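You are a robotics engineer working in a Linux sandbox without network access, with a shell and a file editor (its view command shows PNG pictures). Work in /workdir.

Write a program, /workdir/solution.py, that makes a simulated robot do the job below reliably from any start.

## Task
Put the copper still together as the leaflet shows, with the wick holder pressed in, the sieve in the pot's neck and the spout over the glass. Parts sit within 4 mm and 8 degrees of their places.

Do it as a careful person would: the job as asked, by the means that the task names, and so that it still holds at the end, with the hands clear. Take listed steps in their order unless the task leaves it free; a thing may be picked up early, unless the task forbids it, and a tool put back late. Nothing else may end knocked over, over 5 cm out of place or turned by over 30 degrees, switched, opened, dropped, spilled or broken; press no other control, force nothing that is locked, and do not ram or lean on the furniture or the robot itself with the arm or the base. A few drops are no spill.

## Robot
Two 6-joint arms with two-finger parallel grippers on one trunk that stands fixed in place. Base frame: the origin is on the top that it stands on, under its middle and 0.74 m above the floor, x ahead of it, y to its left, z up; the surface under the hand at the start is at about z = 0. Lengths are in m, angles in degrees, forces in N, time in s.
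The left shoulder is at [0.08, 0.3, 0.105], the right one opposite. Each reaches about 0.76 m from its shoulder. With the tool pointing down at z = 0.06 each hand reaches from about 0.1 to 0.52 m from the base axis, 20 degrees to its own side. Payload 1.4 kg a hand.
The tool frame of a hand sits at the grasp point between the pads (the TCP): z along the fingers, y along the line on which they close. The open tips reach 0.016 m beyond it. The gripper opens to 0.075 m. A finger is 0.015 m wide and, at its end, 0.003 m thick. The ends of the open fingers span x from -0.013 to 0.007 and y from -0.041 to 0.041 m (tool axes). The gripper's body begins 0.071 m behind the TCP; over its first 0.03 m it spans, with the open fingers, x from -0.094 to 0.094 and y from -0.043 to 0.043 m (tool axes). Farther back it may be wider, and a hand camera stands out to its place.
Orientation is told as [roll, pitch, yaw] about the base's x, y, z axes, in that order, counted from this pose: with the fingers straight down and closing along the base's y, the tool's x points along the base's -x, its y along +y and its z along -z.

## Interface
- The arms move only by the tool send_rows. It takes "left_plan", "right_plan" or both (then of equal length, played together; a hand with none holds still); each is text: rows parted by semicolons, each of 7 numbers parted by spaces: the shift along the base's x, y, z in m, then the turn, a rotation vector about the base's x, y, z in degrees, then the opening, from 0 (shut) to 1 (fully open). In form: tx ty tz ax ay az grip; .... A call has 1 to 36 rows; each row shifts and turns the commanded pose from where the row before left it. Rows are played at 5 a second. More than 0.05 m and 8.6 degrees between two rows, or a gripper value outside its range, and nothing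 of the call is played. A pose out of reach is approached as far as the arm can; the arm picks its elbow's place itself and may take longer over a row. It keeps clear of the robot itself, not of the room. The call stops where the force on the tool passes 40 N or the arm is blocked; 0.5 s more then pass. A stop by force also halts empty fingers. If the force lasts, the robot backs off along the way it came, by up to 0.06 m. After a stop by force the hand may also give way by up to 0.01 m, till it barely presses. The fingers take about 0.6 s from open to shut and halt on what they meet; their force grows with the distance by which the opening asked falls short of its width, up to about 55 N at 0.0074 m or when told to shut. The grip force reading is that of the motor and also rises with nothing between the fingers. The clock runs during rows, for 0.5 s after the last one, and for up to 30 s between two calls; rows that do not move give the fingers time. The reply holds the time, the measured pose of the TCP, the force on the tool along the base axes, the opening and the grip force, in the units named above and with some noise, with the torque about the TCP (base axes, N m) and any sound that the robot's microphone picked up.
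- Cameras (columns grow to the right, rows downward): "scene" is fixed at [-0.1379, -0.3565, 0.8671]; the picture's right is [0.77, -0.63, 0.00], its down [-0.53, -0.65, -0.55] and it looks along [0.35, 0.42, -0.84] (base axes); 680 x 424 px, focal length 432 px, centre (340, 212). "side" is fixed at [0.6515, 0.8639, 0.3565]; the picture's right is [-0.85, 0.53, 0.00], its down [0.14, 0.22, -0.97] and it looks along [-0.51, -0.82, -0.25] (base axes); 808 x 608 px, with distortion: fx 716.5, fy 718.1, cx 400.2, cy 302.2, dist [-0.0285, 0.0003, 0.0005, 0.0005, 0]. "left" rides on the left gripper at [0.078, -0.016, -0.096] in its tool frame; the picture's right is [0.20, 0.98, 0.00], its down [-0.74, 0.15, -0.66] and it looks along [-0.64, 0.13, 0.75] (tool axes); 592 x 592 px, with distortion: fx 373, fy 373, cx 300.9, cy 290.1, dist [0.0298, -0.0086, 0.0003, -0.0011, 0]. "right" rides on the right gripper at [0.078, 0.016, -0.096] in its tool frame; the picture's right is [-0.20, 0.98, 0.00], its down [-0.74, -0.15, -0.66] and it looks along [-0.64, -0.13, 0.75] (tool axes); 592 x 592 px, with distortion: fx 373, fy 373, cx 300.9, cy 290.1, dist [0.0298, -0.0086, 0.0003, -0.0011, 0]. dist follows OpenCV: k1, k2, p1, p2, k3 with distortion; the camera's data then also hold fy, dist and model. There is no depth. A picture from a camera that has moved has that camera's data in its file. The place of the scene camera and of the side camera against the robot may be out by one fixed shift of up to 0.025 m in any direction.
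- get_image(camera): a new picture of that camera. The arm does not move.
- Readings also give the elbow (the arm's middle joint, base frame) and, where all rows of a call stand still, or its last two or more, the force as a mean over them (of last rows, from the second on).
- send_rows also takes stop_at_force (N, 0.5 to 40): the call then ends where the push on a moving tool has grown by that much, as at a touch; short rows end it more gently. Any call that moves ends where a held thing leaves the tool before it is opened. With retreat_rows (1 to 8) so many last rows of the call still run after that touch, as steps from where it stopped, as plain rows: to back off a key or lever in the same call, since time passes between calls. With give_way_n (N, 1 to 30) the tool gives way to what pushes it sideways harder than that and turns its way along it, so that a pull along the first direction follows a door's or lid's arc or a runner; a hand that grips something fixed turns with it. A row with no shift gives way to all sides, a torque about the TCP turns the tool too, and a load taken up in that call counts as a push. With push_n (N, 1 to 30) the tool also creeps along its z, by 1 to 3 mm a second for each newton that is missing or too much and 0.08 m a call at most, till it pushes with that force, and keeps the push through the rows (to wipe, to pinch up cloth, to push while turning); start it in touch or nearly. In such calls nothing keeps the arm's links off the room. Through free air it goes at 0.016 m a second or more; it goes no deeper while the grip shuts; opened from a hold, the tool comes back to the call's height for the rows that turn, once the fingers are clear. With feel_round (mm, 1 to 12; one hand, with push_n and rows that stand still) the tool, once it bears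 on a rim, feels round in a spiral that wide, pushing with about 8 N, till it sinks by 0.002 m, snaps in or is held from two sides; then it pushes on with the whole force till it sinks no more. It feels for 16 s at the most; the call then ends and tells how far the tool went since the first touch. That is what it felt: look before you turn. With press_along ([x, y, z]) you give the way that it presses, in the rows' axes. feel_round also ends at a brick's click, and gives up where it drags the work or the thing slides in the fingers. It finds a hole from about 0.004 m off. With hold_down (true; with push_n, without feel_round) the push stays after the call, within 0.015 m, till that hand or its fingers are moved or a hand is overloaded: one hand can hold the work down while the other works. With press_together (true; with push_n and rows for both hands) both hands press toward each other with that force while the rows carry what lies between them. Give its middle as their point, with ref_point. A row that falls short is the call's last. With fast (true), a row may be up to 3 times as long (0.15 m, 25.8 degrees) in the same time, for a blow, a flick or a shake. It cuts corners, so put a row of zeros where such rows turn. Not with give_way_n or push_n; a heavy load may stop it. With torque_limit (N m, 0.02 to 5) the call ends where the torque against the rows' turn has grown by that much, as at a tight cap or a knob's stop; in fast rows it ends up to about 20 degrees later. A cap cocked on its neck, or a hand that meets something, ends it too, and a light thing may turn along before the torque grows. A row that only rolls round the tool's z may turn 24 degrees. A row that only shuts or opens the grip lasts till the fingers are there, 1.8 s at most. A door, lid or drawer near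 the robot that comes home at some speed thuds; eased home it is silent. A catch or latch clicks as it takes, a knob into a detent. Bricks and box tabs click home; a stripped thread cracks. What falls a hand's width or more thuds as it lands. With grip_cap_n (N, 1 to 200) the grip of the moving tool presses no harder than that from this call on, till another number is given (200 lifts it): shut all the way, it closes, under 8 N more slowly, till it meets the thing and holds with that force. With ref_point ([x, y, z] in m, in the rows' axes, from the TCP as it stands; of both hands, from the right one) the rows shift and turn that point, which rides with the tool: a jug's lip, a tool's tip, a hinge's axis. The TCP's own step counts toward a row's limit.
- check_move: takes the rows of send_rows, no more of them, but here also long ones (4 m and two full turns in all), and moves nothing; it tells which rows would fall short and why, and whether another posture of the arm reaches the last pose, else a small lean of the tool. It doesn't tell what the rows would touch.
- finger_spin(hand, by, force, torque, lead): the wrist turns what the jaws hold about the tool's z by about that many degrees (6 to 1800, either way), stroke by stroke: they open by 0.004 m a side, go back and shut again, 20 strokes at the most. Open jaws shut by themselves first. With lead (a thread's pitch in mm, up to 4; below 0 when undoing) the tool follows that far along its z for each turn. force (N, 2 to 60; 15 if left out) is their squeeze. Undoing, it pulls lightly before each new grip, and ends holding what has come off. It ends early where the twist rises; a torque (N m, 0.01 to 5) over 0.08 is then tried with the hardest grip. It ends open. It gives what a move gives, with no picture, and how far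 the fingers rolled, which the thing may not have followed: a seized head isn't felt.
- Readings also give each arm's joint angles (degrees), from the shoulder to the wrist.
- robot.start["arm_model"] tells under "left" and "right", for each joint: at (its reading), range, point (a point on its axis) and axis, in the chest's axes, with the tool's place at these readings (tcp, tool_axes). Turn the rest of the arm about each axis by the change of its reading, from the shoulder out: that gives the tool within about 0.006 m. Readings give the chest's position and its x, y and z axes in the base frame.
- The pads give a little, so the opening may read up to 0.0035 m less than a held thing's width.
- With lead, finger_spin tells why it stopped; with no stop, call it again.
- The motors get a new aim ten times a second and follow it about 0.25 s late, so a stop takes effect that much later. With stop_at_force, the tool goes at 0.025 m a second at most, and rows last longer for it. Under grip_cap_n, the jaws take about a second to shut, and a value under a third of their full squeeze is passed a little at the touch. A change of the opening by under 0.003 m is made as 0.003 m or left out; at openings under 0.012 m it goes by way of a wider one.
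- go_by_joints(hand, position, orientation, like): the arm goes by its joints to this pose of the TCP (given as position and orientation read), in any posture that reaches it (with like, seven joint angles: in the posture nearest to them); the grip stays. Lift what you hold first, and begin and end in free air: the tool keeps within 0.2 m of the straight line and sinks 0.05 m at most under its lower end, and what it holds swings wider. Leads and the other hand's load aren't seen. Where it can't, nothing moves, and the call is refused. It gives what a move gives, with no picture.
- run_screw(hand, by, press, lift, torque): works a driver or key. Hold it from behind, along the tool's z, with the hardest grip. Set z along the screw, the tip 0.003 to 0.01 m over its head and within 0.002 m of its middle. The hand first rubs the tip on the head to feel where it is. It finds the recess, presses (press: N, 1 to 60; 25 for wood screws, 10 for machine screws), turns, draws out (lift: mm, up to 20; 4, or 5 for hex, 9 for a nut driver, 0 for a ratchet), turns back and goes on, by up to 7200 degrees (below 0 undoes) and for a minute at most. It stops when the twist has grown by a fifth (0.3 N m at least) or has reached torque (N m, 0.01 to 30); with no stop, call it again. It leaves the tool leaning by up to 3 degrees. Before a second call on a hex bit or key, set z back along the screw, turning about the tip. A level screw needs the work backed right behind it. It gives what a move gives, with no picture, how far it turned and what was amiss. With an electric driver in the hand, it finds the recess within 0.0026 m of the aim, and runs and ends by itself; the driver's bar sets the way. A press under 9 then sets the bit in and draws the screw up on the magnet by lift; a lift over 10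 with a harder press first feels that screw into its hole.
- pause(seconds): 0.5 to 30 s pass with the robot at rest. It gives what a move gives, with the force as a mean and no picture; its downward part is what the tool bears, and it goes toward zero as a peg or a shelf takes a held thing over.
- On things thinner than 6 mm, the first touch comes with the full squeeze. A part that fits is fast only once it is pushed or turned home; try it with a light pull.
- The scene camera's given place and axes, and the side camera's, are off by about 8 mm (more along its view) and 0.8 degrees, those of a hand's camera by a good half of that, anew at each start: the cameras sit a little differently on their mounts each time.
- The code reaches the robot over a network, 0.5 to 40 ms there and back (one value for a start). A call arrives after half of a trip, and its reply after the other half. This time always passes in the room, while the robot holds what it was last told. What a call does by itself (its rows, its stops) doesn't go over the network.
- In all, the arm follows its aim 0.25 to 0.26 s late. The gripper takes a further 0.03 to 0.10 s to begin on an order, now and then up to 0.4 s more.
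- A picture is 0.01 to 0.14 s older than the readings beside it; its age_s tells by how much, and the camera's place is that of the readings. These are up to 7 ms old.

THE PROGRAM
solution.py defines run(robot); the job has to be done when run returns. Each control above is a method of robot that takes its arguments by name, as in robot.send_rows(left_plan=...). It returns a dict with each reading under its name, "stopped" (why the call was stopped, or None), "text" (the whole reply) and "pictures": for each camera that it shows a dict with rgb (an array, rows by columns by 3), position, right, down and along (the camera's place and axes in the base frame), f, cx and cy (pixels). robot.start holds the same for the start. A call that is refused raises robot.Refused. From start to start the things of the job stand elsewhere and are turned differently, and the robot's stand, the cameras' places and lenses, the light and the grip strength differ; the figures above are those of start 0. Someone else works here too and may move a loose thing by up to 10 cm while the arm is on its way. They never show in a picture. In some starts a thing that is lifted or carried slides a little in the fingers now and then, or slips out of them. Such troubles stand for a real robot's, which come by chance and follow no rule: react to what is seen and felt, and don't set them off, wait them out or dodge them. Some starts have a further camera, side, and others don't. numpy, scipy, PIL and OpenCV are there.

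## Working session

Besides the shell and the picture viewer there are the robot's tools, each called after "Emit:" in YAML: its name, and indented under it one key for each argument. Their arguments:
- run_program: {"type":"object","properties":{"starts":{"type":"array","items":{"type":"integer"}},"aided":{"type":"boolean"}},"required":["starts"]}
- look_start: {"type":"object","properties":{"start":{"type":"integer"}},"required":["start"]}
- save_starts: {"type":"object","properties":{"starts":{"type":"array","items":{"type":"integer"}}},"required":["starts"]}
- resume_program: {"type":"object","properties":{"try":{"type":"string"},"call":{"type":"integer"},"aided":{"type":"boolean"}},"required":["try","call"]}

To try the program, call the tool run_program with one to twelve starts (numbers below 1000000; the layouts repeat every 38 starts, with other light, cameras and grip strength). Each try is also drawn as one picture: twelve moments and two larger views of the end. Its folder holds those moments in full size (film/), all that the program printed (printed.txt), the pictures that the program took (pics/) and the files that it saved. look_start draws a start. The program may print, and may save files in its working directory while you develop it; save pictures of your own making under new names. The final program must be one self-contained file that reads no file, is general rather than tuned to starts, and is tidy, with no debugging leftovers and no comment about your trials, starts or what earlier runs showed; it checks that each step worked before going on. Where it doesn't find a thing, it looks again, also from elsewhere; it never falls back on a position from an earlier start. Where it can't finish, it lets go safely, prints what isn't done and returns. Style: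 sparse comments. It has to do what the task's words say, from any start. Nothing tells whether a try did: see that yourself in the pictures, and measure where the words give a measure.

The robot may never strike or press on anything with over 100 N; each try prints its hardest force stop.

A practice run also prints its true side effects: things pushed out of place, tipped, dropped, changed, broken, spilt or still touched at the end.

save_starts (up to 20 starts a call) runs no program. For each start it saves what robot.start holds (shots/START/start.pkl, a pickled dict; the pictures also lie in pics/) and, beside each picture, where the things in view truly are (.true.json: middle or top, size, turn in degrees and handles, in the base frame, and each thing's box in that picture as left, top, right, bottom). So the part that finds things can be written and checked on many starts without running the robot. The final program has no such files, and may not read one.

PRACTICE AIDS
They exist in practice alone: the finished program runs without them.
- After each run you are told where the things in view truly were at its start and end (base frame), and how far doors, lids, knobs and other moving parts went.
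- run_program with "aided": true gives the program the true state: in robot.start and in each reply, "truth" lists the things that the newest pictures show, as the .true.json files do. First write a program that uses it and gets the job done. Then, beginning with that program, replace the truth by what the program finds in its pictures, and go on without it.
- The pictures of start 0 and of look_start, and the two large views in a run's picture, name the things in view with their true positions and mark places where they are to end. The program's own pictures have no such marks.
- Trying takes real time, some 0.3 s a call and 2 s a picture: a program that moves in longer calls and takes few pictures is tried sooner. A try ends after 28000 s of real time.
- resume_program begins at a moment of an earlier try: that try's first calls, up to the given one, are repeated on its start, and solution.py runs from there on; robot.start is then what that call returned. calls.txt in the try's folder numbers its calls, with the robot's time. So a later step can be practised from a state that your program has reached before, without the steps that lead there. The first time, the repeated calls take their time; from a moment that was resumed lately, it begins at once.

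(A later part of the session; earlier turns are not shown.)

```bash
cd /workdir; cat src/a_kin.py src/b_geom.py src/c_models.py
```

```text
"""Puts the copper still together with two arms and their hand cameras."""
import base64
import zlib
from collections import Counter, namedtuple
from functools import cache, cached_property
from itertools import takewhile

import cv2
import numpy as np
from scipy.sparse.csgraph import dijkstra
from scipy.spatial import ConvexHull, cKDTree
from scipy.spatial.transform import Rotation

MM, DEG = 1e-3, np.pi / 180
UP = np.array([0.0, 0.0, 1.0])
FAR = 0.05


class Trouble(Exception):
    """A step did not go as planned."""


class Lost(Exception):
    """The job cannot be finished."""


# ---------------------------------------------------------------- poses

def dot(a, b):
    return (a * b).sum(-1)


def norm(v):
    return np.linalg.norm(v, axis=-1)


def unit(v):
    v = np.asarray(v, float)
    return v / np.maximum(norm(v), 1e-12)[..., None]


def pose(R=None, p=(0, 0, 0)):
    p = np.asarray(p, float)
    R = np.eye(3) if R is None else np.asarray(R, float)
    T = np.zeros(np.broadcast_shapes(R.shape[:-2], p.shape[:-1]) + (4, 4))
    T[..., :3, :3], T[..., :3, 3], T[..., 3, 3] = R, p, 1
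    return T


def shift(p):
    return pose(None, p)


def spin(axis, angle):
    """Turns about the x, y or z axis (0, 1, 2)."""
    c, s, i, j = np.cos(angle), np.sin(angle), (axis + 1) % 3, (axis + 2) % 3
    T = np.zeros(np.shape(angle) + (4, 4)) + np.eye(4)
    T[..., i, i], T[..., i, j], T[..., j, i], T[..., j, j] = c, -s, s, c
    return T


def inv(T):
    R = T[..., :3, :3].swapaxes(-1, -2)
    return pose(R, -(R @ T[..., :3, 3:])[..., 0])


def apply(T, points):
    return np.asarray(points) @ T[..., :3, :3].swapaxes(-1, -2) + (T[..., None, :3, 3] if T.ndim > 2 else T[:3, 3])


def nudge(T, step):
    """T shifted by step[:3] and turned about its origin by step[3:], both in the outer axes."""
    return pose(Rotation.from_rotvec(step[..., 3:]).as_matrix() @ T[..., :3, :3], T[..., :3, 3] + step[..., :3])


def offset(A, B):
    """The step that nudges A to B."""
    turn = Rotation.from_matrix(B[..., :3, :3] @ A[..., :3, :3].swapaxes(-1, -2)).as_rotvec()
    return np.concatenate([B[..., :3, 3] - A[..., :3, 3], turn], -1)


def small(step):
    return nudge(np.eye(4), np.asarray(step, float))


def tilt(T):
    return np.arccos(np.clip(T[..., 2, 2], -1, 1))


def heading(T):
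    return np.arctan2(T[1, 0] - T[0, 1], T[0, 0] + T[1, 1])


# ---------------------------------------------------------------- kinematics

SIDE = {'left': 1.0, 'right': -1.0}
DOWN = np.diag([-1.0, 1.0, -1.0])
UPPER, FORE, FORE_BEND, WRIST, TOOL_Z, TOOL_X = 0.264, 0.25224, 13.76 * DEG, 0.074, 0.1663, 0.044
LIMITS = DEG * np.array([[-145, -80, 42, -88, -80, -118], [145, 110, 165, 88, 80, 118]])
FULL = 0.075


def foot(hand):
    return np.array([0.06, 0.3 * SIDE[hand], 0.105])


def links(q):
    """Frames of the upper arm, forearm, wrist and tool, from the arm's foot."""
    q = np.moveaxis(np.asarray(q, float), -1, 0)
    upper = spin(2, q[0]) @ shift([0.02, 0, 0]) @ spin(1, q[1])
    fore = upper @ shift([0, 0, UPPER]) @ spin(1, q[2])
    wrist = fore @ shift([-FORE * np.sin(FORE_BEND), 0, FORE * np.cos(FORE_BEND)]) @ spin(1, q[3])
    tool = wrist @ shift([0, 0, WRIST]) @ spin(0, -q[4]) @ spin(2, q[5]) @ shift([TOOL_X, 0, TOOL_Z])
    return upper, fore, wrist, tool


def joints(T):
    """Joint angles for tool poses given from the arm's foot; out of reach, the elbow is straight."""
    x, z = T[..., :3, 0], T[..., :3, 2]
    knuckle = T[..., :3, 3] - TOOL_Z * z - TOOL_X * x
    q0 = np.arctan2(knuckle[..., 1], knuckle[..., 0])
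    out = np.stack([np.cos(q0), np.sin(q0), 0 * q0], -1)
    across = np.cross(UP, out)
    pitch = np.arctan2(dot(z, out), z[..., 2]) % (2 * np.pi)
    r, h = dot(knuckle, out) - 0.02 - WRIST * np.sin(pitch), knuckle[..., 2] - WRIST * np.cos(pitch)
    bend = np.arccos(np.clip((r * r + h * h - UPPER ** 2 - FORE ** 2) / (2 * UPPER * FORE), -1, 1))
    q1 = np.arctan2(r, h) - np.arctan2(FORE * np.sin(bend), UPPER + FORE * np.cos(bend))
    x0 = out * np.cos(pitch)[..., None] - UP * np.sin(pitch)[..., None]
    return np.stack([q0, q1, bend + FORE_BEND, pitch - q1 - bend - FORE_BEND,
                     np.arcsin(np.clip(dot(z, across), -1, 1)), np.arctan2(dot(x, np.cross(z, x0)), dot(x, x0))], -1)


def room(q):
    """How far the joints are from their limits and the wrist from the base axis, as an angle."""
    elbow, pitch = q[..., 1] + q[..., 2], q[..., 1:4].sum(-1)
    out = 0.02 + UPPER * np.sin(q[..., 1]) + FORE * np.sin(elbow - FORE_BEND) + WRIST * np.sin(pitch)
    return np.minimum(np.minimum(q - LIMITS[0], LIMITS[1] - q).min(-1), 4 * (out - 0.06))


def read_pose(reply, hand):
    R = Rotation.from_euler('xyz', reply[hand + '_orientation'], degrees=True).as_matrix() @ DOWN
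    return pose(R, reply[hand + '_position'])


def mount(hand):
    s = SIDE[hand]
    u, _, vt = np.linalg.svd([[0.2031 * s, -0.7389, -0.6425], [0.9792, 0.1533 * s, 0.1333 * s], [0, -0.6562, 0.7546]])
    return pose(u @ vt, [0.078, -0.016 * s, -0.096])
from a_kin import *


# ---------------------------------------------------------------- solids

def spread(counts):
    """For runs of the given lengths: the run of each element and the fraction along it."""
    counts = np.maximum(np.ceil(counts), 1).astype(int)
    run = np.repeat(np.arange(len(counts)), counts)
    return run, (np.arange(len(run)) - (np.cumsum(counts) - counts)[run] + 0.5) / counts[run]


def bezier(points, count):
    a, b, c, d = np.array(points, float)
    t = np.linspace(0, 1, count)[:, None]
    return (1 - t) ** 3 * a + 3 * t * (1 - t) ** 2 * b + 3 * t * t * (1 - t) * c + t ** 3 * d


class Lathe:
    """A turned solid about z. Profile rows: radius, height (mm) and the label of the faces from there on."""

    def __init__(self, profile, at=(0, 0, 0), notch=0.0):
        self.rz = np.array([p[:2] for p in profile], float) * MM
        self.at, self.notch, self.labels = np.array(at, float) * MM, notch * MM, []
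        for p in profile[:-1]:
            self.labels.append(p[2] if len(p) > 2 else self.labels[-1])
        self.step = np.diff(self.rz, axis=0)
        self.normal = unit(self.step[:, ::-1] * [1, -1])
        middle = (self.rz[:, 1].min() + self.rz[:, 1].max()) / 2
        self.centre, self.radius = self.at + middle * UP, norm(self.rz - [0, middle]).max()

    def kept(self, x, y):
        return (x < 0) | (abs(y) >= self.notch)

    def place(self, rz, turn):
        return np.c_[rz[:, 0] * np.cos(turn), rz[:, 0] * np.sin(turn), rz[:, 1]]

    def hit(self, eye, rays):
        o = eye - self.at
        (r0, z0), (dr, dz) = self.rz[:-1].T, self.step.T
        flat = abs(dz) < 1e-7
        slope = dr / np.where(flat, 1, dz)
        aa, ab = dot(rays[:, :2], rays[:, :2])[:, None], (rays[:, :2] @ o[:2])[:, None]
        rise = rays[:, 2:] + 1e-12
        a, b = r0 + slope * (o[2] - z0), slope * rise
        A, B = aa - b * b, ab - a * b
        disc = B * B - A * (o[:2] @ o[:2] - a * a)
        t = (-B - np.sign(dz) * np.sqrt(np.maximum(disc, 0))) / (A + 1e-18)
        u = np.where(disc > 0, (o[2] + t * rise - z0) / np.where(flat, 1, dz), -1)
        t[:, flat] = (z0[flat] - o[2]) / rise
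        r2 = o[:2] @ o[:2] + t[:, flat] * (2 * ab + t[:, flat] * aa)
        u[:, flat] = (np.sqrt(np.maximum(r2, 0)) - r0[flat]) / dr[flat]
        ok = (u >= 0) & (u <= 1) & (t > 0)
        if self.notch:
            ok &= self.kept(o[0] + t * rays[:, :1], o[1] + t * rays[:, 1:2])
        t[~ok] = np.inf
        return t.min(1), t.argmin(1)

    def edges(self, eye, spacing):
        """Points on the creases and the outline, their directions and the outward normals there."""
        o = eye - self.at
        far, bearing = np.hypot(o[0], o[1]), np.arctan2(o[1], o[0])
        (r, z), n, before = self.rz[:-1].T, self.normal, np.roll(self.normal, 1, 0)
        i, u = spread(2 * np.pi * r / spacing)
        turn = 2 * np.pi * u
        view = np.c_[far * np.cos(turn - bearing) - r[i], o[2] - z[i]]
        front, front_before = dot(view, n[i]) > 0, dot(view, before[i]) > 0
        crease = (dot(n, before) < 0.8) | (np.array(self.labels) != np.roll(self.labels, 1))
        ok = (r[i] > 0) & ((front != front_before) | (front & crease[i]))
        i, turn = i[ok], turn[ok]
        c = (r - n[:, 1] * (o[2] - z) / (n[:, 0] + 1e-12)) / (far + 1e-12)
        j, u = spread(norm(self.step) / spacing)
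        j, u = j[abs(c[j]) < 1], u[abs(c[j]) < 1]
        side = bearing + np.r_[np.arccos(c[j]), -np.arccos(c[j])]
        j, u = np.tile(j, 2), np.tile(u, 2)
        points = self.place(np.r_[self.rz[i], self.rz[j] + u[:, None] * self.step[j]], np.r_[turn, side])
        along = np.r_[np.c_[-np.sin(turn), np.cos(turn), 0 * turn], unit(self.place(self.step[j], side))]
        out = self.place(np.r_[unit(n + before)[i], n[j]], np.r_[turn, side])
        ok = self.kept(points[:, 0], points[:, 1])
        return points[ok] + self.at, along[ok], out[ok]

    @cached_property
    def field(self):
        cell, corner = 0.5 * MM, np.array([0, self.rz[:, 1].min() - FAR])
        solid = np.zeros(((self.rz.max(0) + FAR - corner) / cell + 2).astype(int)[::-1], np.uint8)
        cv2.fillPoly(solid, [np.rint((self.rz - corner) / cell).astype(np.int32)], 1)
        inside, outside = (cv2.distanceTransform(m, cv2.DIST_L2, cv2.DIST_MASK_PRECISE) for m in (solid, 1 - solid))
        return cell, corner[1], (outside - inside) * cell

    def distance(self, points):
        cell, low, field = self.field
        x, y, z = (points - self.at).T
        row = np.clip((z - low) / cell + 0.5, 0, len(field) - 1).astype(int)
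        return field[row, np.minimum(np.hypot(x, y) / cell + 0.5, field.shape[1] - 1).astype(int)]

    def balls(self, spacing):
        j, u = spread(norm(self.step) / spacing)
        rz = self.rz[j] + (u - u[np.searchsorted(j, j)])[:, None] * self.step[j]
        i, u = spread(2 * np.pi * rz[:, 0] / spacing)
        return np.c_[self.place(rz[i], 2 * np.pi * u) + self.at, 0 * u]


class Tube:
    """A round tube along a path (mm)."""

    def __init__(self, path, thickness, label):
        self.path, self.bore, self.labels = np.array(path, float) * MM, thickness * MM / 2, [label]
        self.beads = self.middle(0.4 * self.bore)
        self.tree = cKDTree(self.beads)
        self.centre = (self.path.min(0) + self.path.max(0)) / 2
        self.radius = norm(self.path - self.centre).max() + self.bore

    def middle(self, spacing):
        length = np.r_[0, np.cumsum(norm(np.diff(self.path, axis=0)))]
        s = np.linspace(0, length[-1], int(length[-1] / spacing) + 2)
        return np.stack([np.interp(s, length, a) for a in self.path.T], 1)

    def hit(self, eye, rays):
        c = self.beads - eye
        mid = rays @ c.T
        i, j = np.nonzero(mid > np.sqrt(np.maximum(dot(c, c) - self.bore ** 2, 0)))
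        t = np.full(len(rays), np.inf)
        np.minimum.at(t, i, mid[i, j] - np.sqrt(np.maximum(mid[i, j] ** 2 - dot(c, c)[j] + self.bore ** 2, 0)))
        return t, np.zeros(len(t), int)

    def edges(self, eye, spacing):
        mid = self.middle(spacing)
        along = unit(np.gradient(mid, axis=0))
        view = eye - mid - along * dot(eye - mid, along)[:, None]
        lean = np.minimum(self.bore / norm(view), 1)[:, None]
        side = np.cross(along, unit(view)) * np.sqrt(1 - lean ** 2)
        out = np.r_[unit(view) * lean + side, unit(view) * lean - side]
        return np.r_[mid, mid] + self.bore * out, np.r_[along, along], out

    def distance(self, points):
        return self.tree.query(points, distance_upper_bound=2 * FAR)[0] - self.bore

    def balls(self, spacing):
        mid = self.middle(spacing)
        return np.c_[mid, np.full(len(mid), self.bore)]


class Hull:
    """The convex hull of some corners (mm)."""

    def __init__(self, corners, label):
        self.corners, self.labels = np.array(corners, float) * MM, [label]
        hull = ConvexHull(self.corners)
        self.planes = np.unique(hull.equations.round(9), axis=0)
        n = hull.equations[:, :3]
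        sides = np.array([(*np.delete(hull.simplices[f], k), f, g) for f in range(len(n))
                          for k, g in enumerate(hull.neighbors[f]) if f < g and n[f] @ n[g] < 0.9999])
        self.ends, self.faces = sides[:, :2], n[sides[:, 2:]]
        self.centre = (self.corners.min(0) + self.corners.max(0)) / 2
        self.radius = norm(self.corners - self.centre).max()

    def hit(self, eye, rays):
        rate = rays @ self.planes[:, :3].T + 1e-15
        t = -(self.planes[:, :3] @ eye + self.planes[:, 3]) / rate
        near, far = np.where(rate < 0, t, -np.inf).max(1), np.where(rate > 0, t, np.inf).min(1)
        return np.where((near < far) & (near > 0), near, np.inf), np.zeros(len(t), int)

    def edges(self, eye, spacing):
        a, b = self.corners[self.ends.T]
        front = dot(self.faces, (eye - a)[:, None]) > 0
        shown = (front[:, 0] != front[:, 1]) | (front[:, 0] & (dot(self.faces[:, 0], self.faces[:, 1]) < 0.8))
        i, u = spread(norm(b - a) / spacing)
        i, u = i[shown[i]], u[shown[i]]
        return a[i] + (b - a)[i] * u[:, None], unit(b - a)[i], unit(self.faces.sum(1))[i]

    def distance(self, points):
        return (self.planes[:, :3] @ points.T + self.planes[:, 3:]).max(0)

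    def balls(self, spacing):
        return np.c_[self.corners, np.zeros(len(self.corners))]


def box(xs, ys, zs, label=''):
    return Hull([(x, y, z) for x in xs for y in ys for z in zs], label)


class Shape:
    """Some solids that make one body."""

    def __init__(self, *solids):
        self.solids = solids
        points = np.concatenate([s.balls(5 * MM) for s in solids])
        self.low, self.high = (points[:, :3] - points[:, 3:]).min(0), (points[:, :3] + points[:, 3:]).max(0)
        self.centre = (self.low + self.high) / 2
        self.radius = (norm(points[:, :3] - self.centre) + points[:, 3]).max() + MM

    @cached_property
    def balls(self):
        spacing = 4 * MM + self.radius / 7
        balls = np.concatenate([s.balls(spacing) for s in self.solids])
        balls = balls[np.argsort(-norm(balls[:, :3] - self.centre))]
        return balls[np.unique(np.rint(balls[:, :3] / spacing), axis=0, return_index=True)[1]]

    @cached_property
    def classes(self):
        return [np.array([LABELS.index(label) for label in s.labels]) for s in self.solids]

    def cast(self, T, eye, rays):
        """Distance to the first face that each ray meets, and the class of that face."""
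        eye, rays = apply(inv(T), eye), rays @ T[:3, :3]
        best, kind = np.full(len(rays), np.inf), np.zeros(len(rays), int)
        for solid, classes in zip(self.solids, self.classes):
            c = solid.centre - eye
            mid = rays @ c
            near = np.flatnonzero((c @ c - mid * mid < solid.radius ** 2) & (mid > -solid.radius))
            if len(near):
                t, face = solid.hit(eye, rays[near])
                nearer = t < best[near]
                best[near[nearer]], kind[near[nearer]] = t[nearer], classes[face[nearer]]
        return best, kind

    def distance(self, points):
        return np.min([s.distance(points) for s in self.solids], 0)
from b_geom import *


# ---------------------------------------------------------------- the kit (mm)

def ring(inner, outer, low, high, bevel, label, **more):
    return Lathe([(inner, low, label), (outer, low), (outer, high), (inner + bevel, high), (inner, high - bevel),
                  (inner, low)], **more)


def post(radius, low, high, label, at):
    return Lathe([(0, low, label), (radius, low), (radius, high), (0, high)], at=at)


def helix():
    turn = np.linspace(270, 1440, 80) * DEG
    return np.r_[bezier([(0, 0, 33.5), (-16.8, -3.4, 36.5), (-15.7, -23.9, 38.3), (0, -21.9, 40)], 14)[:-1],
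                 np.c_[21.9 * np.cos(turn), 21.9 * np.sin(turn), 29.14 + 2.305 * turn],
                 bezier([(21.9, 0, 87.1), (23.7, 13.9, 88.5), (3.3, 17.3, 91), (0, 0, 91.8)], 14)[1:]]


def finger():
    tip = [(x, y, z) for x, z, thick in ((-5, 15.5, 2.3), (6.1, 15.5, 2.3), (6.4, 12.9, 2.8)) for y in (0, thick)]
    mid = [(-27.9, 0, -16.6), (7.9, 0, -16.6), (-27.9, 6.6, -16.6), (8.5, 6.6, -16.6)]
    top = [(x, y, -58) for x in (-55.8, 10.7) for y in (0, 21.9)]
    root = [(x, y, -71) for x in (-100, 10.7) for y in (0, 21.9)]
    return Shape(Hull(tip + mid, 'hand'), Hull(mid + top, 'hand'), Hull(top + root, 'hand'))


LEGS = [(43 * np.cos(a * DEG), 43 * np.sin(a * DEG), 0) for a in (90, 210, 330)]
SHAPES = {
    'board': Shape(
        box((-64.4, 230), (-64.6, 64.6), (0, 20), 'board'),
        ring(24.6, 28, 20, 27, 1.1, 'board ring'),
        ring(20.7, 24.1, 20, 25, 1.1, 'board ring', at=(196, 0, 0)),
        *(ring(4.3, 7.9, 20, 32, 1.1, 'board socket', at=at) for at in LEGS),
        ring(36.5, 41.1, 70, 84, 1.5, 'board rim', at=(130, 0, 0), notch=8),
        Lathe([(0, 20, 'board stand'), (35.9, 20), (25.4, 25.5), (25.4, 57), (32, 64.9), (41, 64.9), (41, 70), (0, 70)],
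              at=(130, 0, 0)),
        box((280.2, 480.6), (-77.5, -33.1), (0, 20), 'board strip'),
        box((275.6, 445.8), (122, 158.2), (0, 7.8), 'board rack'),
        post(13, 7.8, 104, 'board rack', (295.7, 140.1, 0)), post(13, 7.8, 22, 'board rack', (425.7, 140.1, 0))),
    'leaflet': Shape(
        Hull([(x, y, z) for x in (-210.4, 210.4) for y, z in ((-96.7, 4.5), (50.4, 259.7), (53, 258.3), (-94, 0))],
             'leaflet')),
    'burner': Shape(Lathe(
        [(0, 0, 'burner'), (23, 0), (23.9, 1), (23.9, 18.8, 'burner top'), (12.1, 30), (8.1, 30), (7.3, 29.2),
         (7.3, 18.4), (0, 18.4)])),
    'wick': Shape(Lathe(
        [(0, 0, 'wick plug'), (5.5, 0), (6.6, 1.1), (6.7, 9.2, 'wick'), (11, 9.2), (11, 20.8),
         (3, 20.8, 'wick tip'), (3.1, 28.1), (0, 28.1)])),
    'trivet': Shape(
        ring(37.7, 47.9, 58.1, 67.9, 1.5, 'trivet'),
        *(Lathe([(0, 0, 'trivet leg'), (2.6, 0), (3.6, 1), (3.6, 58.1), (0, 58.1)], at=at) for at in LEGS)),
    'pot': Shape(Lathe(
        [(0, 0, 'pot'), (34.6, 0), (35.6, 1), (35.6, 7.7), (43.2, 7.7), (47, 16), (49.2, 24), (50, 32), (48.9, 40),
         (46.3, 48), (41.6, 56), (33.8, 63), (24, 70, 'pot neck'), (24, 89.9), (21.9, 89.9), (20.7, 88.6, 'pot inside'),
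         (20.7, 71), (17, 71), (17, 70), (40, 40), (33, 5), (0, 5)])),
    'sieve': Shape(Lathe(
        [(0, 0, 'sieve'), (19.8, 0), (19.8, 2.5), (2.6, 2.5, 'sieve knob'), (2.6, 20), (6.1, 22.5), (6.3, 34.2),
         (5, 36.5), (0, 36.5)])),
    'column': Shape(Lathe(
        [(17, 0, 'column foot'), (19.3, 0), (20.1, 0.8), (20.1, 11.6, 'column'), (23.9, 11.6), (23.9, 29.5),
         (24.1, 29.5), (24.1, 36.8), (23.9, 36.8), (23.9, 56.8), (22, 56.8), (20.7, 55.4, 'column inside'), (20.7, 15.6),
         (17, 15.6), (17, 0)])),
    'dome': Shape(Lathe(
        [(0, 0, 'dome foot'), (19, 0), (19.9, 0.9), (19.9, 11.8), (23.8, 11.8, 'dome'), (27.2, 18), (29, 24), (29.4, 30),
         (28.3, 36.5), (24.3, 44), (17.4, 50), (11.6, 56), (9.5, 60.2, 'dome neck'), (9.5, 74), (7.4, 74), (5.5, 72.1),
         (5.5, 60), (0, 60)])),
    'glass': Shape(Lathe(
        [(0, 0, 'glass'), (19.3, 0), (20.1, 40), (17, 40, 'glass inside'), (17, 6), (0, 6)])),
    'pail': Shape(
        Lathe([(0, 0, 'pail'), (34.5, 0), (35.5, 1), (35.5, 85.3), (37.5, 86.9), (37.5, 89.7), (33.6, 89.7, 'pail inside'),
               (33.6, 2.5), (12, 2.5), (12, 33), (9.8, 33), (5.7, 22), (5.7, 2.5), (0, 2.5)]),
        Tube([(34, 0, 11.5), (54.4, 0, 9.3), (59.9, 0, 4)], 6.2, 'pail spout')),
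    'coil': Shape(
        Lathe([(0, 0, 'coil stem'), (4, 0), (5, 1), (5, 33.3), (0, 33.3)]),
        Tube(helix(), 6.85, 'coil'),
        Lathe([(0, 90.8, 'coil cup'), (4.7, 90.8), (9, 99.3), (9, 116.3), (10.7, 122), (8.9, 122), (5.5, 117.7),
               (5.5, 105), (0, 105)])),
    'pipe': Shape(
        Lathe([(0, 81.2, 'pipe end'), (4, 81.2), (5, 82.2), (5, 93.2), (10.3, 93.2), (10.3, 95.5), (6.1, 98.7, 'pipe well'),
               (6.1, 132.7), (3.7, 132.7), (2.8, 131.8), (2.8, 112), (0, 112)]),
        Lathe([(0, 0, 'pipe end'), (4, 0), (5, 1), (5, 11.8), (10.3, 11.8), (10.3, 14.1), (6.1, 17.3), (0, 17.3)],
              at=(130, 0, 0)),
        Tube(bezier([(0, 0, 98.8), (38.4, 0, 133.7), (139.4, 0, 127.8), (130, 0, 20.3)], 40), 9.6, 'pipe')),
    'thermometer': Shape(Lathe(
        [(0, 0, 'thermometer stem'), (2, 0), (2.4, 0.5), (2.4, 16.1, 'thermometer'), (14.9, 19), (14.9, 30.4),
         (14.1, 30.4, 'thermometer dial'), (0, 30.4)])),
}
FIXTURES, PARTS = list(SHAPES)[:2], list(SHAPES)[2:]
FINGER, PALM = finger(), Shape(box((-100, 12), (-43, 43), (-95, -68), 'hand'))
LABELS = ['', 'hand', *dict.fromkeys(label for shape in SHAPES.values() for s in shape.solids for label in s.labels)]
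OWNER = np.array([list(SHAPES).index(label.split()[0]) if k > 1 else -1 for k, label in enumerate(LABELS)])
```

```bash
cd /workdir; cat src/d_world.py src/e_motion.py
```

```text
from c_models import *


# ---------------------------------------------------------------- the robot's body

def balls_of(*rows):
    return np.array([ball for row in rows for ball in row], float) * MM


LINK_BALLS = [
    balls_of([(0, 0, z, 36) for z in (70, 115, 160, 205)], [(0, 0, 264, 48)]),
    balls_of([(-35, 0, 15, 42), (-60, 0, 55, 36), (-60, 0, 245, 42)], [(-60, 0, z, 32) for z in (95, 130, 165, 200)]),
    balls_of([(0, 0, 40, 38), (-48, 0, 74, 44), (0, 0, 74, 38)]),
    balls_of([(-44, 0, -115, 33), (-44, 0, -148, 33)],
             [(x, y, -83, 19) for x in (-84, -58, -32, -6) for y in (-30, 0, 30)])]
CAMERA_BALLS = balls_of([(0, -8, -130, 12), (25, -11, -125, 10), (50, -14, -119, 10), (86, -18, -107, 14)],
                        [(*apply(mount('left'), MM * np.array([x, y, z - 13.5])) / MM, 7)
                         for x in (-7.5, 7.5) for y in (-7.5, 7.5) for z in (-7.5, 7.5)])
FINGER_BALLS = balls_of(*([(x, r, z, r) for x in xs] for z, r, xs in (
    (14, 2.3, (-3, 4)), (7, 2.5, (-9, -2, 5)), (0, 3, (-13, -4, 5)), (-8, 3.7, (-18, -7, 4)), (-17, 5, (-23, -10, 3)),
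    (-29, 7.5, (-30, -14, 2)), (-44, 10.5, (-37, -18, 0)), (-63, 12, (-84, -67, -50, -33, -16, 0)))))
FOOT_BALLS = balls_of([(0, 0, -75, 45), (0, 0, -35, 45), (0, 0, 0, 62)])
MAST_BALLS = balls_of([(0, 0, 25, 60), (0, 0, 70, 50), (-60, 0, 780, 130)],
                      [(-170 * t, 0, 100 + 500 * t, 28) for t in np.linspace(0, 1, 14)])
PLATE = Shape(box((-36, 36), (-100, 100), (0, 8)))
ARM_UNITS = np.repeat([DEG, DEG, MM, DEG, MM, DEG, MM, DEG], 3)
ARM_BIAS = ARM_UNITS * [0, 0.5, 0, 0.4, 0, 0, 0, 1, -2, 0, 0, 0, 1, 0, -3.5, 0, -0.9, 0, 0, 0, 0, 0, 0, 0]
ARM_DOUBT = ARM_UNITS * np.r_[0.5, 0.6, 0.6, 2.3, 1.7, 2.3, 3, 3, 5, 0.4, 0.5, 0.5, 10, 3, 3, 0.3, 0.4, 0.2, [0.6] * 3, [0.12] * 3]


class Arm:
    """An arm: its motor angles, and the errors of its joints, camera, foot and present posture."""

    def __init__(self, hand):
        self.hand, self.error = hand, ARM_BIAS
        self.q, self.gap, self.load = np.zeros(6), FULL, None

    def base(self, error):
        return shift(foot(self.hand)) @ small(error[..., 12:18])

    def frames(self, q=None, error=None):
        error = self.error if error is None else error
        *rest, tool = (self.base(error) @ T for T in links((self.q if q is None else q) + error[..., :6]))
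        return *rest, tool @ small(error[..., 18:])

    def tool(self, q=None, error=None):
        return self.frames(q, error)[-1]

    def lens(self, error=None):
        return mount(self.hand) @ small((self.error if error is None else error)[..., 6:12])

    def solve(self, T):
        return joints(inv(self.base(self.error)) @ T @ inv(small(self.error[18:]))) - self.error[:6]

    def hand_balls(self, gap):
        finger = FINGER_BALLS + [0, gap / 2, 0, 0]
        return np.r_[LINK_BALLS[3], CAMERA_BALLS * [1, SIDE[self.hand], 1, 1], finger, finger * [1, -1, 1, 1]]

    def balls(self, q, gap, extra=np.zeros((0, 4))):
        sets = [*LINK_BALLS[:3], np.r_[self.hand_balls(gap), extra]]
        points = np.concatenate([apply(T, b[:, :3]) for T, b in zip(self.frames(q), sets)], -2)
        return points, np.concatenate(sets)[:, 3]

    def height(self, q):
        points, radii = self.balls(q, self.gap)
        return (points[..., 2] - radii)[..., len(LINK_BALLS[0]):].min(-1)


# ---------------------------------------------------------------- the scene

def block(xs, ys, zs):
    return Shape(box(*(np.array(span) / MM for span in (xs, ys, zs))))


LEAFLET_ROOM = Shape(Hull([(x, y, z) for x in (-214, 214) for y, z in ((-102, 0), (48, 268), (100, 268), (100, 0))], ''))
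ROUND_TABLE = [block((-1.5, -0.66), (-1, 1), (0, 0.35)), block((0.85, 1.5), (-1, 1), (0, 0.35)),
               block((-1.5, 1.5), (0.39, 1), (0, 1))]
BEYOND_SHOULDERS = [block((-1, 1), (0.53, 1.5), (0, 0.3)), block((-1, 1), (-1.5, -0.53), (0, 0.3))]
AHEAD = Shape(Hull([(x, y, z) for y in (-900, 900) for x, z in ((390, 0), (540, 270), (900, 270), (900, 0))], ''),
              box((590, 900), (-900, 900), (0, 1000)))


def separation(a, ra, b, rb):
    """The least gap between two sets of balls, for each row of the first."""
    square = dot(a, a)[..., None] + dot(b, b)[..., None, :] - 2 * a @ b.swapaxes(-1, -2)
    return (np.sqrt(np.maximum(square, 0)) - ra[:, None] - rb).min((-1, -2))


class World:
    """Where everything is thought to be. A held thing's pose is kept in the frame of the tool."""

    def __init__(self):
        self.arms = {hand: Arm(hand) for hand in SIDE}
        self.poses, self.proof, self.last_seen, self.clues, self.spout_seen = {}, {}, {}, {}, False
        sizes = {**dict.fromkeys(SIDE, 24), **dict.fromkeys(SHAPES, 6)}
        ends = np.cumsum(list(sizes.values()))
        self.slots = {key: np.arange(end - size, end) for (key, size), end in zip(sizes.items(), ends)}
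        self.cov = np.diag(np.r_[ARM_DOUBT, ARM_DOUBT, np.ones(6 * len(SHAPES))] ** 2)

    def holder(self, name):
        return next((arm for arm in self.arms.values() if arm.load == name), None)

    def other(self, arm):
        return next(a for a in self.arms.values() if a is not arm)

    def where(self, name):
        arm = self.holder(name)
        return arm.tool() @ self.poses[name] if arm else self.poses[name]

    def centre(self, name):
        return apply(self.where(name), SHAPES[name].centre)

    def put(self, name, T, doubt, proof=0):
        slot = self.slots[name]
        self.poses[name], self.proof[name] = T, proof
        self.cov[slot], self.cov[:, slot] = 0, 0
        self.cov[slot, slot] = np.square(doubt)

    def forget(self, name):
        self.last_seen[name] = self.centre(name)
        del self.poses[name], self.proof[name]
        for arm in self.arms.values():
            arm.load = None if arm.load == name else arm.load

    def assume(self, name, T, doubt):
        """Takes it as a measurement that the thing stands at T."""
        slot = self.slots[name]
        gain = self.cov[:, slot] @ np.linalg.inv(self.cov[np.ix_(slot, slot)] + np.diag(np.square(doubt)))
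        self.restore(self.state(), gain @ offset(self.poses[name], T))
        self.cov = self.cov - gain @ self.cov[slot]

    def cruise(self):
        """The height above which no loose or unknown thing can be in the way."""
        return 0.11 if {*FIXTURES, 'pipe'} <= set(self.poses) else 0.165

    def on_table(self, points, margin=0.0):
        if 'board' not in self.poses:
            return (abs(points[..., :2] - [0.33, 0]) < [0.3 + margin, 0.55 + margin]).all(-1)
        return (abs(apply(inv(self.poses['board']), points)[..., :2] - [0.055, 0]) < [0.56 + margin, 0.3 + margin]).all(-1)

    def loosen(self, key, doubt):
        slot = self.slots[key][-len(doubt):]
        self.cov[slot, slot] += np.square(doubt)

    def shake(self, name, point, shifts, turns):
        """Adds doubt as to the thing's pose: these shifts, and these turns about a point."""
        modes = np.r_[np.c_[shifts, 0 * shifts], np.c_[np.cross(turns, self.poses[name][:3, 3] - point), turns]]
        self.cov[np.ix_(self.slots[name], self.slots[name])] += modes.T @ modes

    def state(self):
        return {hand: arm.error for hand, arm in self.arms.items()}, dict(self.poses)

    def restore(self, state, step=None):
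        """Goes back to an earlier state, changed by a step."""
        step = np.zeros(len(self.cov)) if step is None else step
        for hand, error in state[0].items():
            self.arms[hand].error = error + step[self.slots[hand]]
        self.poses = {name: nudge(T, step[self.slots[name]]) if step[self.slots[name]].any() else T
                      for name, T in state[1].items()}

    def move(self, arm, q, gap):
        """Takes new readings. What was known of the error of the old posture fades."""
        kept, slot = np.exp(-travel(q, arm.q) / 0.15), self.slots[arm.hand][18:]
        arm.q, arm.gap, arm.error = q, gap, arm.error * np.repeat([1, kept], [18, 6])
        self.cov[slot] *= kept
        self.cov[:, slot] *= kept
        self.loosen(arm.hand, ARM_DOUBT[18:] * np.sqrt(1 - kept ** 2))

    def obstacles(self, without):
        found = [(LEAFLET_ROOM if name == 'leaflet' else SHAPES[name], self.where(name))
                 for name in self.poses if name not in without]
        found += [(PLATE, shift(foot(hand) * [1, 1, 0])) for hand in SIDE]
        if 'board' in self.poses:
            found += [(shape, self.poses['board']) for shape in ROUND_TABLE]
        else:
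            found += [(shape, np.eye(4)) for shape in BEYOND_SHOULDERS]
        return found if 'leaflet' in self.poses else found + [(AHEAD, np.eye(4))]

    def gaps(self, points, radii, without=(), table=True):
        """The distance of each ball from the table and the things on it."""
        flat, r = points.reshape(-1, 3), np.broadcast_to(radii, points.shape[:-1]).ravel()
        gap = np.minimum(flat[:, 2] - r + (0 if table else 1), FAR)
        for shape, T in self.obstacles(without):
            centre, half = apply(T, shape.centre), abs(T[:3, :3]) @ (shape.high - shape.low) / 2
            near = np.flatnonzero(abs(flat[:, 2] - centre[2]) < half[2] + r + gap)
            for k in (1, 0):
                near = near[abs(flat[near, k] - centre[k]) < half[k] + r[near] + gap[near]]
            if len(near):
                gap[near] = np.minimum(gap[near], shape.distance(apply(inv(T), flat[near])) - r[near])
        return gap.reshape(points.shape[:-1])

    def clearance(self, *how, **more):
        return self.clearances(*how, **more).min(1)

    def clearances(self, arm, q, gap, without=(), load=None, alone=False, tips=1.0):
        """How far the arm keeps from the room and from the robot in each posture. A load is a name and its pose in the tool."""
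        extra = np.zeros((0, 4))
        if load:
            extra = SHAPES[load[0]].balls
            extra, without = np.c_[apply(load[1], extra[:, :3]), extra[:, 3]], (*without, load[0])
        points, radii = arm.balls(q, gap, extra)
        upper, hand = len(LINK_BALLS[0]), sum(map(len, LINK_BALLS[:3]))
        best = (self.gaps(points[:, upper:], radii[upper:], without) * np.where(radii[upper:] < 6 * MM, tips, 1)).min(1)
        other = self.other(arm)
        fixed = [MAST_BALLS, FOOT_BALLS + [*foot(other.hand), 0]]
        if not alone:
            fixed.append(np.column_stack(other.balls(other.q, other.gap))[:hand + len(LINK_BALLS[3]) + 4])
            fixed.append([[*other.tool()[:3, 3], 0.05]])
        fixed, own = np.concatenate(fixed), FOOT_BALLS + [*foot(arm.hand), 0]
        some = np.flatnonzero((radii > 0.01) | (np.arange(len(radii)) % 5 == 0))
        far = some[some >= hand]
        body = np.minimum(separation(points[:, some], radii[some], fixed[:, :3], fixed[:, 3]),
                          separation(points[:, far], radii[far], own[:, :3], own[:, 3]))
        body = np.minimum(body, separation(points[:, far], radii[far], points[:, :upper], radii[:upper]))
        return np.c_[best, 1.5 * (body - 0.01)]

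    def cast(self, eye, rays, without=()):
        """Distance and class of what each ray meets first."""
        best, kind = np.full(len(rays), np.inf), np.zeros(len(rays), int)
        bodies = [(SHAPES[name], self.where(name)) for name in self.poses if name not in without]
        for arm in self.arms.values():
            bodies += [(PALM, arm.tool()), *((FINGER, T) for T in fingers(arm.tool(), arm.gap))]
        for shape, T in bodies:
            c = apply(T, shape.centre) - eye
            mid = rays @ c
            near = np.flatnonzero((c @ c - mid * mid < shape.radius ** 2) & (mid > -shape.radius))
            if len(near):
                t, face = shape.cast(T, eye, rays[near])
                nearer = t < best[near]
                best[near[nearer]], kind[near[nearer]] = t[nearer], face[nearer]
        return best, kind

    def behind_robot(self, arm, eye, rays, reach):
        """Which rays meet the mast, a foot or the other arm within their reach."""
        other = self.other(arm)
        balls = np.r_[np.column_stack(other.balls(other.q, other.gap))[:sum(map(len, LINK_BALLS)) + 4], MAST_BALLS,
                      np.column_stack(arm.balls(arm.q, arm.gap))[:len(LINK_BALLS[0])],
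                      np.concatenate([FOOT_BALLS + [*foot(hand), 0] for hand in SIDE])]
        c = balls[:, :3] - eye
        mid = rays @ c.T
        return ((mid > 0) & (mid < reach[:, None]) & (dot(c, c) - mid * mid < (balls[:, 3] + 4 * MM) ** 2)).any(1)


def fingers(tool, gap):
    return [tool @ shift([0, s * gap / 2, 0]) @ np.diag([1.0, s, 1, 1]) for s in (1, -1)]


# ---------------------------------------------------------------- paths

LEVER = np.array([0.45, 0.45, 0.35, 0.25, 0.2, 0.12])


def travel(a, b):
    return norm((a - b) * LEVER)


def grow(arm, ends, passable, rounds, rng):
    """Grows a tree of postures from either end till they meet. Returns the postures between the ends, or None."""
    nodes, parents, sides = ends, np.array([-1, -1]), np.array([0, 1])
    for k in range(2 * rounds):
        mine, others, count = np.flatnonzero(sides == k % 2), np.flatnonzero(sides != k % 2), 48
        near, far = nodes[rng.choice(mine, count)], nodes[rng.choice(others, count)]
        wander = near + rng.uniform(0, 1, (count, 1)) ** 2 * (far - near) + rng.normal(0, 0.35, near.shape)
        moved = rng.normal(0, 1, (count, 6)) * [0.04, 0.04, 0.04, 0, 0, 0.4] + [0, 0, 0.04, 0, 0, 0]
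        aims = np.where(rng.random((count, 1)) < 0.5, wander, arm.solve(nudge(arm.tool(near), moved)))
        origin = mine[travel(aims[:, None], nodes[mine]).argmin(1)]
        share = np.minimum(rng.uniform(0.02, 0.14, count) / (travel(aims, nodes[origin]) + 1e-9), 1)
        aims = nodes[origin] + share[:, None] * (aims - nodes[origin])
        ok = passable(nodes[origin], aims)
        new = len(nodes) + np.arange(ok.sum())
        nodes, parents, sides = np.r_[nodes, aims[ok]], np.r_[parents, origin[ok]], np.r_[sides, 0 * new + k % 2]
        if not len(new):
            continue
        length = travel(nodes[new, None], nodes[others]) * rng.uniform(1, 1.3, (len(new), len(others)))
        order = np.argsort(length.min(1))[:8]
        pairs = np.c_[new[order], others[length.argmin(1)[order]]]
        for pair in pairs[passable(*nodes[pairs.T])][:1]:
            chains = [[i] for i in pair]
            for chain in chains:
                while parents[chain[-1]] > 1:
                    chain.append(parents[chain[-1]])
            return nodes[chains[0] + chains[1]]
    return None


def route(world, arm, goal, gap, rng):
    """Postures that lead to the goal with as wide a berth as can be had, or None. A load stays low and over the table."""
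    load = (arm.load, world.poses[arm.load]) if arm.load else None
    ends = np.array([arm.q, goal])
    at_ends, room_at_ends, low_at_ends = world.clearances(arm, ends, gap, load=load), room(ends), arm.height(ends)
    carried = arm.tool(ends) @ load[1] if load else None
    if at_ends[1, 0] < min(at_ends[0, 0], -3 * MM):
        return None

    def free(q):
        away = slope * travel(q[:, None], ends)
        ok = room(q) > min(room_at_ends.min() - 0.01, 0.03)
        ok &= arm.height(q) > np.minimum((low_at_ends - 5 * MM + 2 * away).min(1), cruise)
        if load:
            T = arm.tool(q) @ load[1]
            ok &= (tilt(T) < tilt(carried).max() + 0.6 * licence) & (T[:, 2, 3] < carried[:, 2, 3].max() + 0.1 * licence)
            ok &= world.on_table(T[:, :3, 3], 0.03 * (licence - 1)) | (away.min(1) < 0.05 * slope * licence)
        if ok.any():
            least = np.minimum((at_ends - 2 * MM + away[ok, :, None]).min(1), berth)
            ok[ok] = (world.clearances(arm, q[ok], gap, load=load) > least).all(1)
        return ok

    def passable(a, b):
        run, u = spread(travel(a, b) / 0.01)
        u += 0.5 / np.bincount(run)[run]
        ok = np.ones(len(a), bool)
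        for first in (0, 2, 1, 3):
            some = np.flatnonzero(ok[run] & (np.arange(len(run)) % 4 == first))
            if len(some):
                ok[run[some[~free(a[run[some]] + (b - a)[run[some]] * u[some, None])]]] = False
        return ok

    for berth, slope, licence, rounds in ((0.035, 0.15, 1, 6), (0.025, 0.12, 1, 10), (0.018, 0.08, 2, 15), (0.012, 0.05, 3, 25),
                                          (0.008, 0.03, 9, 50)):
        cruise = 0 if len(world.poses) == len(SHAPES) and (load or berth < 0.02) else world.cruise()
        if passable(ends[:1], ends[1:])[0]:
            return [goal]
        between = grow(arm, ends, passable, rounds, rng)
        if between is not None:
            nodes = np.r_[ends, between]
            i, j = np.triu_indices(len(nodes), 1)
            cost = np.zeros((len(nodes),) * 2)
            cost[i, j] = (travel(nodes[i], nodes[j]) + 0.05) * passable(nodes[i], nodes[j])
            before, path = dijkstra(cost, directed=False, indices=1, return_predecessors=True)[1], [0]
            while path[-1] > -1 and path[-1] != 1:
                path.append(before[path[-1]])
            if path[-1] == 1:
                return list(nodes[path[1:]])
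    return None


# ---------------------------------------------------------------- places to look from

def choose_view(world, arm, points, weights, spans, rng):
    """The posture from which the camera sees most of the weighted points at about their distances, and its worth."""
    count, other = 6000, world.other(arm)
    picks = rng.choice(len(points), count, p=weights / weights.sum())
    bearing = np.arctan2(*(points[picks] - foot(arm.hand))[:, 1::-1].T)
    turn, pitch, roll = (rng.normal(0, 1, (3, count)).T * [0.7, 0.45, 0.9] + [0, 0.4, 0]).T
    camera = spin(2, bearing + turn) @ spin(1, -pitch) @ pose(DOWN) @ spin(2, roll) @ arm.lens()
    sight = unit(np.c_[rng.uniform(-0.25, 0.25, count), rng.uniform(-0.45, -0.25, count), np.ones(count)])
    sight = (camera[:, :3, :3] @ sight[..., None])[..., 0]
    camera[:, :3, 3] = points[picks] - sight * (spans[picks] * rng.uniform(0.7, 1.4, count))[:, None]
    q = arm.solve(camera @ inv(arm.lens()))
    q = q[(room(q) > 0.06) & (sight[:, 2] < -0.2)][:1200]
    q = q[arm.height(q) > world.cruise() + 5 * MM][:400]
    if not len(q):
        return 0, None
    cameras = arm.tool(q) @ arm.lens()
    shown = quality(cameras, points, spans)
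    if other.load:
        lines = unit(points - (other.tool() @ other.lens())[:3, 3])
        shown *= 1.1 - dot(unit(points - cameras[:, None, :3, 3]), lines) ** 2
    price = 1 + 0.7 * travel(q, arm.q)
    order = np.argsort(-(shown @ weights) / price)[:200]
    order = order[(world.clearances(arm, q[order], arm.gap) > [0.03, 0.07 if other.load else 0.03]).all(1)][:12]
    best, now = (0, None), arm.q
    for k in order:
        some = np.flatnonzero(shown[k])
        arm.q = q[k]
        open_view = unhidden(world, arm, cameras[k, :3, 3], points[some])
        arm.q = now
        best = max(best, ((shown[k] * weights)[some] @ open_view / price[k], q[k]), key=lambda pair: pair[0])
    return best


def quality(cameras, points, spans):
    """How well each camera shows each point, from 0 to 1, if nothing stands between."""
    v = apply(inv(cameras), points)
    reach, drop = norm(v), cameras[..., 2, 3:] - points[:, 2]
    x, y = np.moveaxis(v[..., :2] / np.maximum(v[..., 2:], MM), -1, 0)
    inside = np.clip(np.minimum(0.76 - abs(x), np.minimum(y + 0.74, -0.02 - y)) / 0.15, 0, 1)
    return inside * np.clip(2 - reach / spans, 0, 1) * np.clip(0.25 + drop / reach, 0, 1)


def unhidden(world, arm, eye, points):
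    rays, reach = unit(points - eye), norm(points - eye)
    return (world.cast(eye, rays)[0] > reach - 3 * MM) & ~world.behind_robot(arm, eye, rays, reach)
from d_world import *


# ---------------------------------------------------------------- moving

REST = DEG * np.array([0, 10, 70, 60, 0, 0])
BAND, STILL = DEG * np.array([0.25, 0.55, 0.5, 0.5, 0.45, 0.4]), 0.08 * DEG


class Friction:
    """How far each joint's aim has to lead it: a sag, and a dead band in the sense of its travel."""

    def __init__(self):
        self.terms = np.c_[0 * BAND, BAND]
        self.cov = np.tile(np.diag([0.3 * DEG, 0.12 * DEG]) ** 2, (6, 1, 1))

    def lead(self, sense):
        return self.terms[:, 0] + self.terms[:, 1] * sense

    def reload(self, sag=None):
        """A load was taken up, or put down again."""
        self.cov[1:5, 0, 0] += (0.5 * DEG) ** 2
        if sag is not None:
            self.terms[:, 0] = sag

    def learn(self, lead, step, distance):
        self.cov += np.diag([0.5 * DEG, 0.06 * DEG]) ** 2 * (distance + 0.006)
        h = np.c_[np.ones(6), np.sign(step)]
        spread = (self.cov @ h[..., None])[..., 0]
        gain = spread / (dot(spread, h) + (0.25 * DEG) ** 2)[:, None] * (abs(step) > STILL)[:, None]
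        self.terms += gain * (lead - self.lead(np.sign(step)))[:, None]
        self.cov -= gain[:, :, None] * spread[:, None]


def ramp(start, end, pace):
    """Postures from start to end, one for each row, that speed up and slow down."""
    fine = links(np.linspace(start, end, 11))[-1]
    step = offset(fine[:-1], fine[1:])
    effort = 10 * max(norm(step[:, :3]).max() / 0.042, norm(step[:, 3:]).max() / (7.5 * DEG)) / pace
    rising = np.arange(int(np.ceil(effort + 1.34))) + 0.5
    speed = np.minimum(np.minimum(rising, rising[::-1]), 1.5)
    return start + np.cumsum(speed)[:, None] / speed.sum() * (end - start)


class Driver:
    """Sends rows to the robot and keeps the world's arms up to date."""

    def __init__(self, robot, world):
        self.robot, self.world, self.rng = robot, world, np.random.default_rng(0)
        self.aim = {hand: read_pose(robot.start, hand) for hand in SIDE}
        self.opening = dict.fromkeys(SIDE, 1.0)
        self.friction = {hand: Friction() for hand in SIDE}
        self.read(robot.start)

    def read(self, reply):
        self.reply = reply
        for hand, arm in self.world.arms.items():
            self.world.move(arm, joints(shift(-foot(hand)) @ read_pose(reply, hand)), reply[hand + '_finger_gap'])

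    def aimed(self, arm):
        return joints(shift(-foot(arm.hand)) @ self.aim[arm.hand])

    def play(self, arm, postures, gap=None, **options):
        """Plays one row for each posture. Returns why the arm stopped, or None."""
        hand = arm.hand
        if gap is not None:
            self.opening[hand] = float(np.clip(gap / FULL, 0, 1))
        aims = np.r_[[self.aim[hand]], shift(foot(hand)) @ links(np.array(postures))[-1]]
        steps = offset(aims[:-1], aims[1:]) / [1, 1, 1, DEG, DEG, DEG]
        pieces = 1 + np.maximum(norm(steps[:, :3]) / 0.049, norm(steps[:, 3:]) / 8.5).astype(int)
        steps = np.repeat(steps / pieces[:, None], pieces, 0)
        for first in range(0, len(steps), 36):
            rows = [' '.join(f'{v:.6f}' for v in (*step, self.opening[hand])) for step in steps[first:first + 36]]
            try:
                reply = self.robot.send_rows(**{hand + '_plan': ';'.join(rows)}, **options)
            except self.robot.Refused as refusal:
                self.aim[hand] = aims[0] if first == 0 else read_pose(self.reply, hand)
                return f'refused: {refusal}'
            self.read(reply)
            stopped = reply['stopped'] or ('out of reach' if 'out of reach' in reply['text'] else None)
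            if stopped:
                self.aim[hand] = read_pose(reply, hand)
                return stopped
        self.aim[hand] = aims[-1]
        return None

    def glide(self, arm, postures, pace=1.0, gap=None, free=True):
        """Takes the joints through the postures, allowing for their friction, and learns about it if nothing is touched."""
        friction, origin = self.friction[arm.hand], arm.q
        rows, start, lead = [], origin, self.aimed(arm) - origin
        for end in postures:
            step = end - start
            lead = np.where(abs(step) > STILL, friction.lead(np.sign(step)), lead)
            rows += list(np.clip(ramp(start, end, pace) + lead, *LIMITS))
            start = end
        stopped = self.play(arm, rows, gap)
        if stopped:
            raise Trouble(f'the {arm.hand} arm was stopped: {stopped}')
        if free:
            friction.learn(rows[-1] - arm.q, step, travel(arm.q, origin))

    def go(self, arm, goal, gap=None):
        path = route(self.world, arm, goal, max(arm.gap, gap or 0), self.rng)
        if path is None:
            raise Trouble(f'no free way for the {arm.hand} arm')
        self.glide(arm, path, 0.6 if arm.load else 0.9, gap)

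    def reach(self, arm, T, pace=0.3, gap=None, free=True):
        """Moves the tool in a straight line."""
        step = offset(arm.tool(), T)
        postures = arm.solve(nudge(arm.tool(), np.linspace(0, 1, int(norm(step[:3]) / 0.05) + 2)[1:, None] * step))
        if room(postures).min() < -DEG:
            raise Trouble(f"the place is out of the {arm.hand} arm's reach")
        self.glide(arm, postures, pace, gap, free)

    def settle(self, arm, T, points, tolerance):
        """Brings these points of the tool close to where T has them."""
        for k in range(7):
            self.reach(arm, T, 0.12)
            if norm((apply(arm.tool(), points) - apply(T, points)) * [1, 1, 0.6]).max() < tolerance * (1 + k / 8):
                return

    def grip(self, arm, gap, **options):
        stopped = self.play(arm, [self.aimed(arm)] * 3, gap, **options)
        if stopped:
            raise Trouble(f'the {arm.hand} hand was stopped: {stopped}')
```

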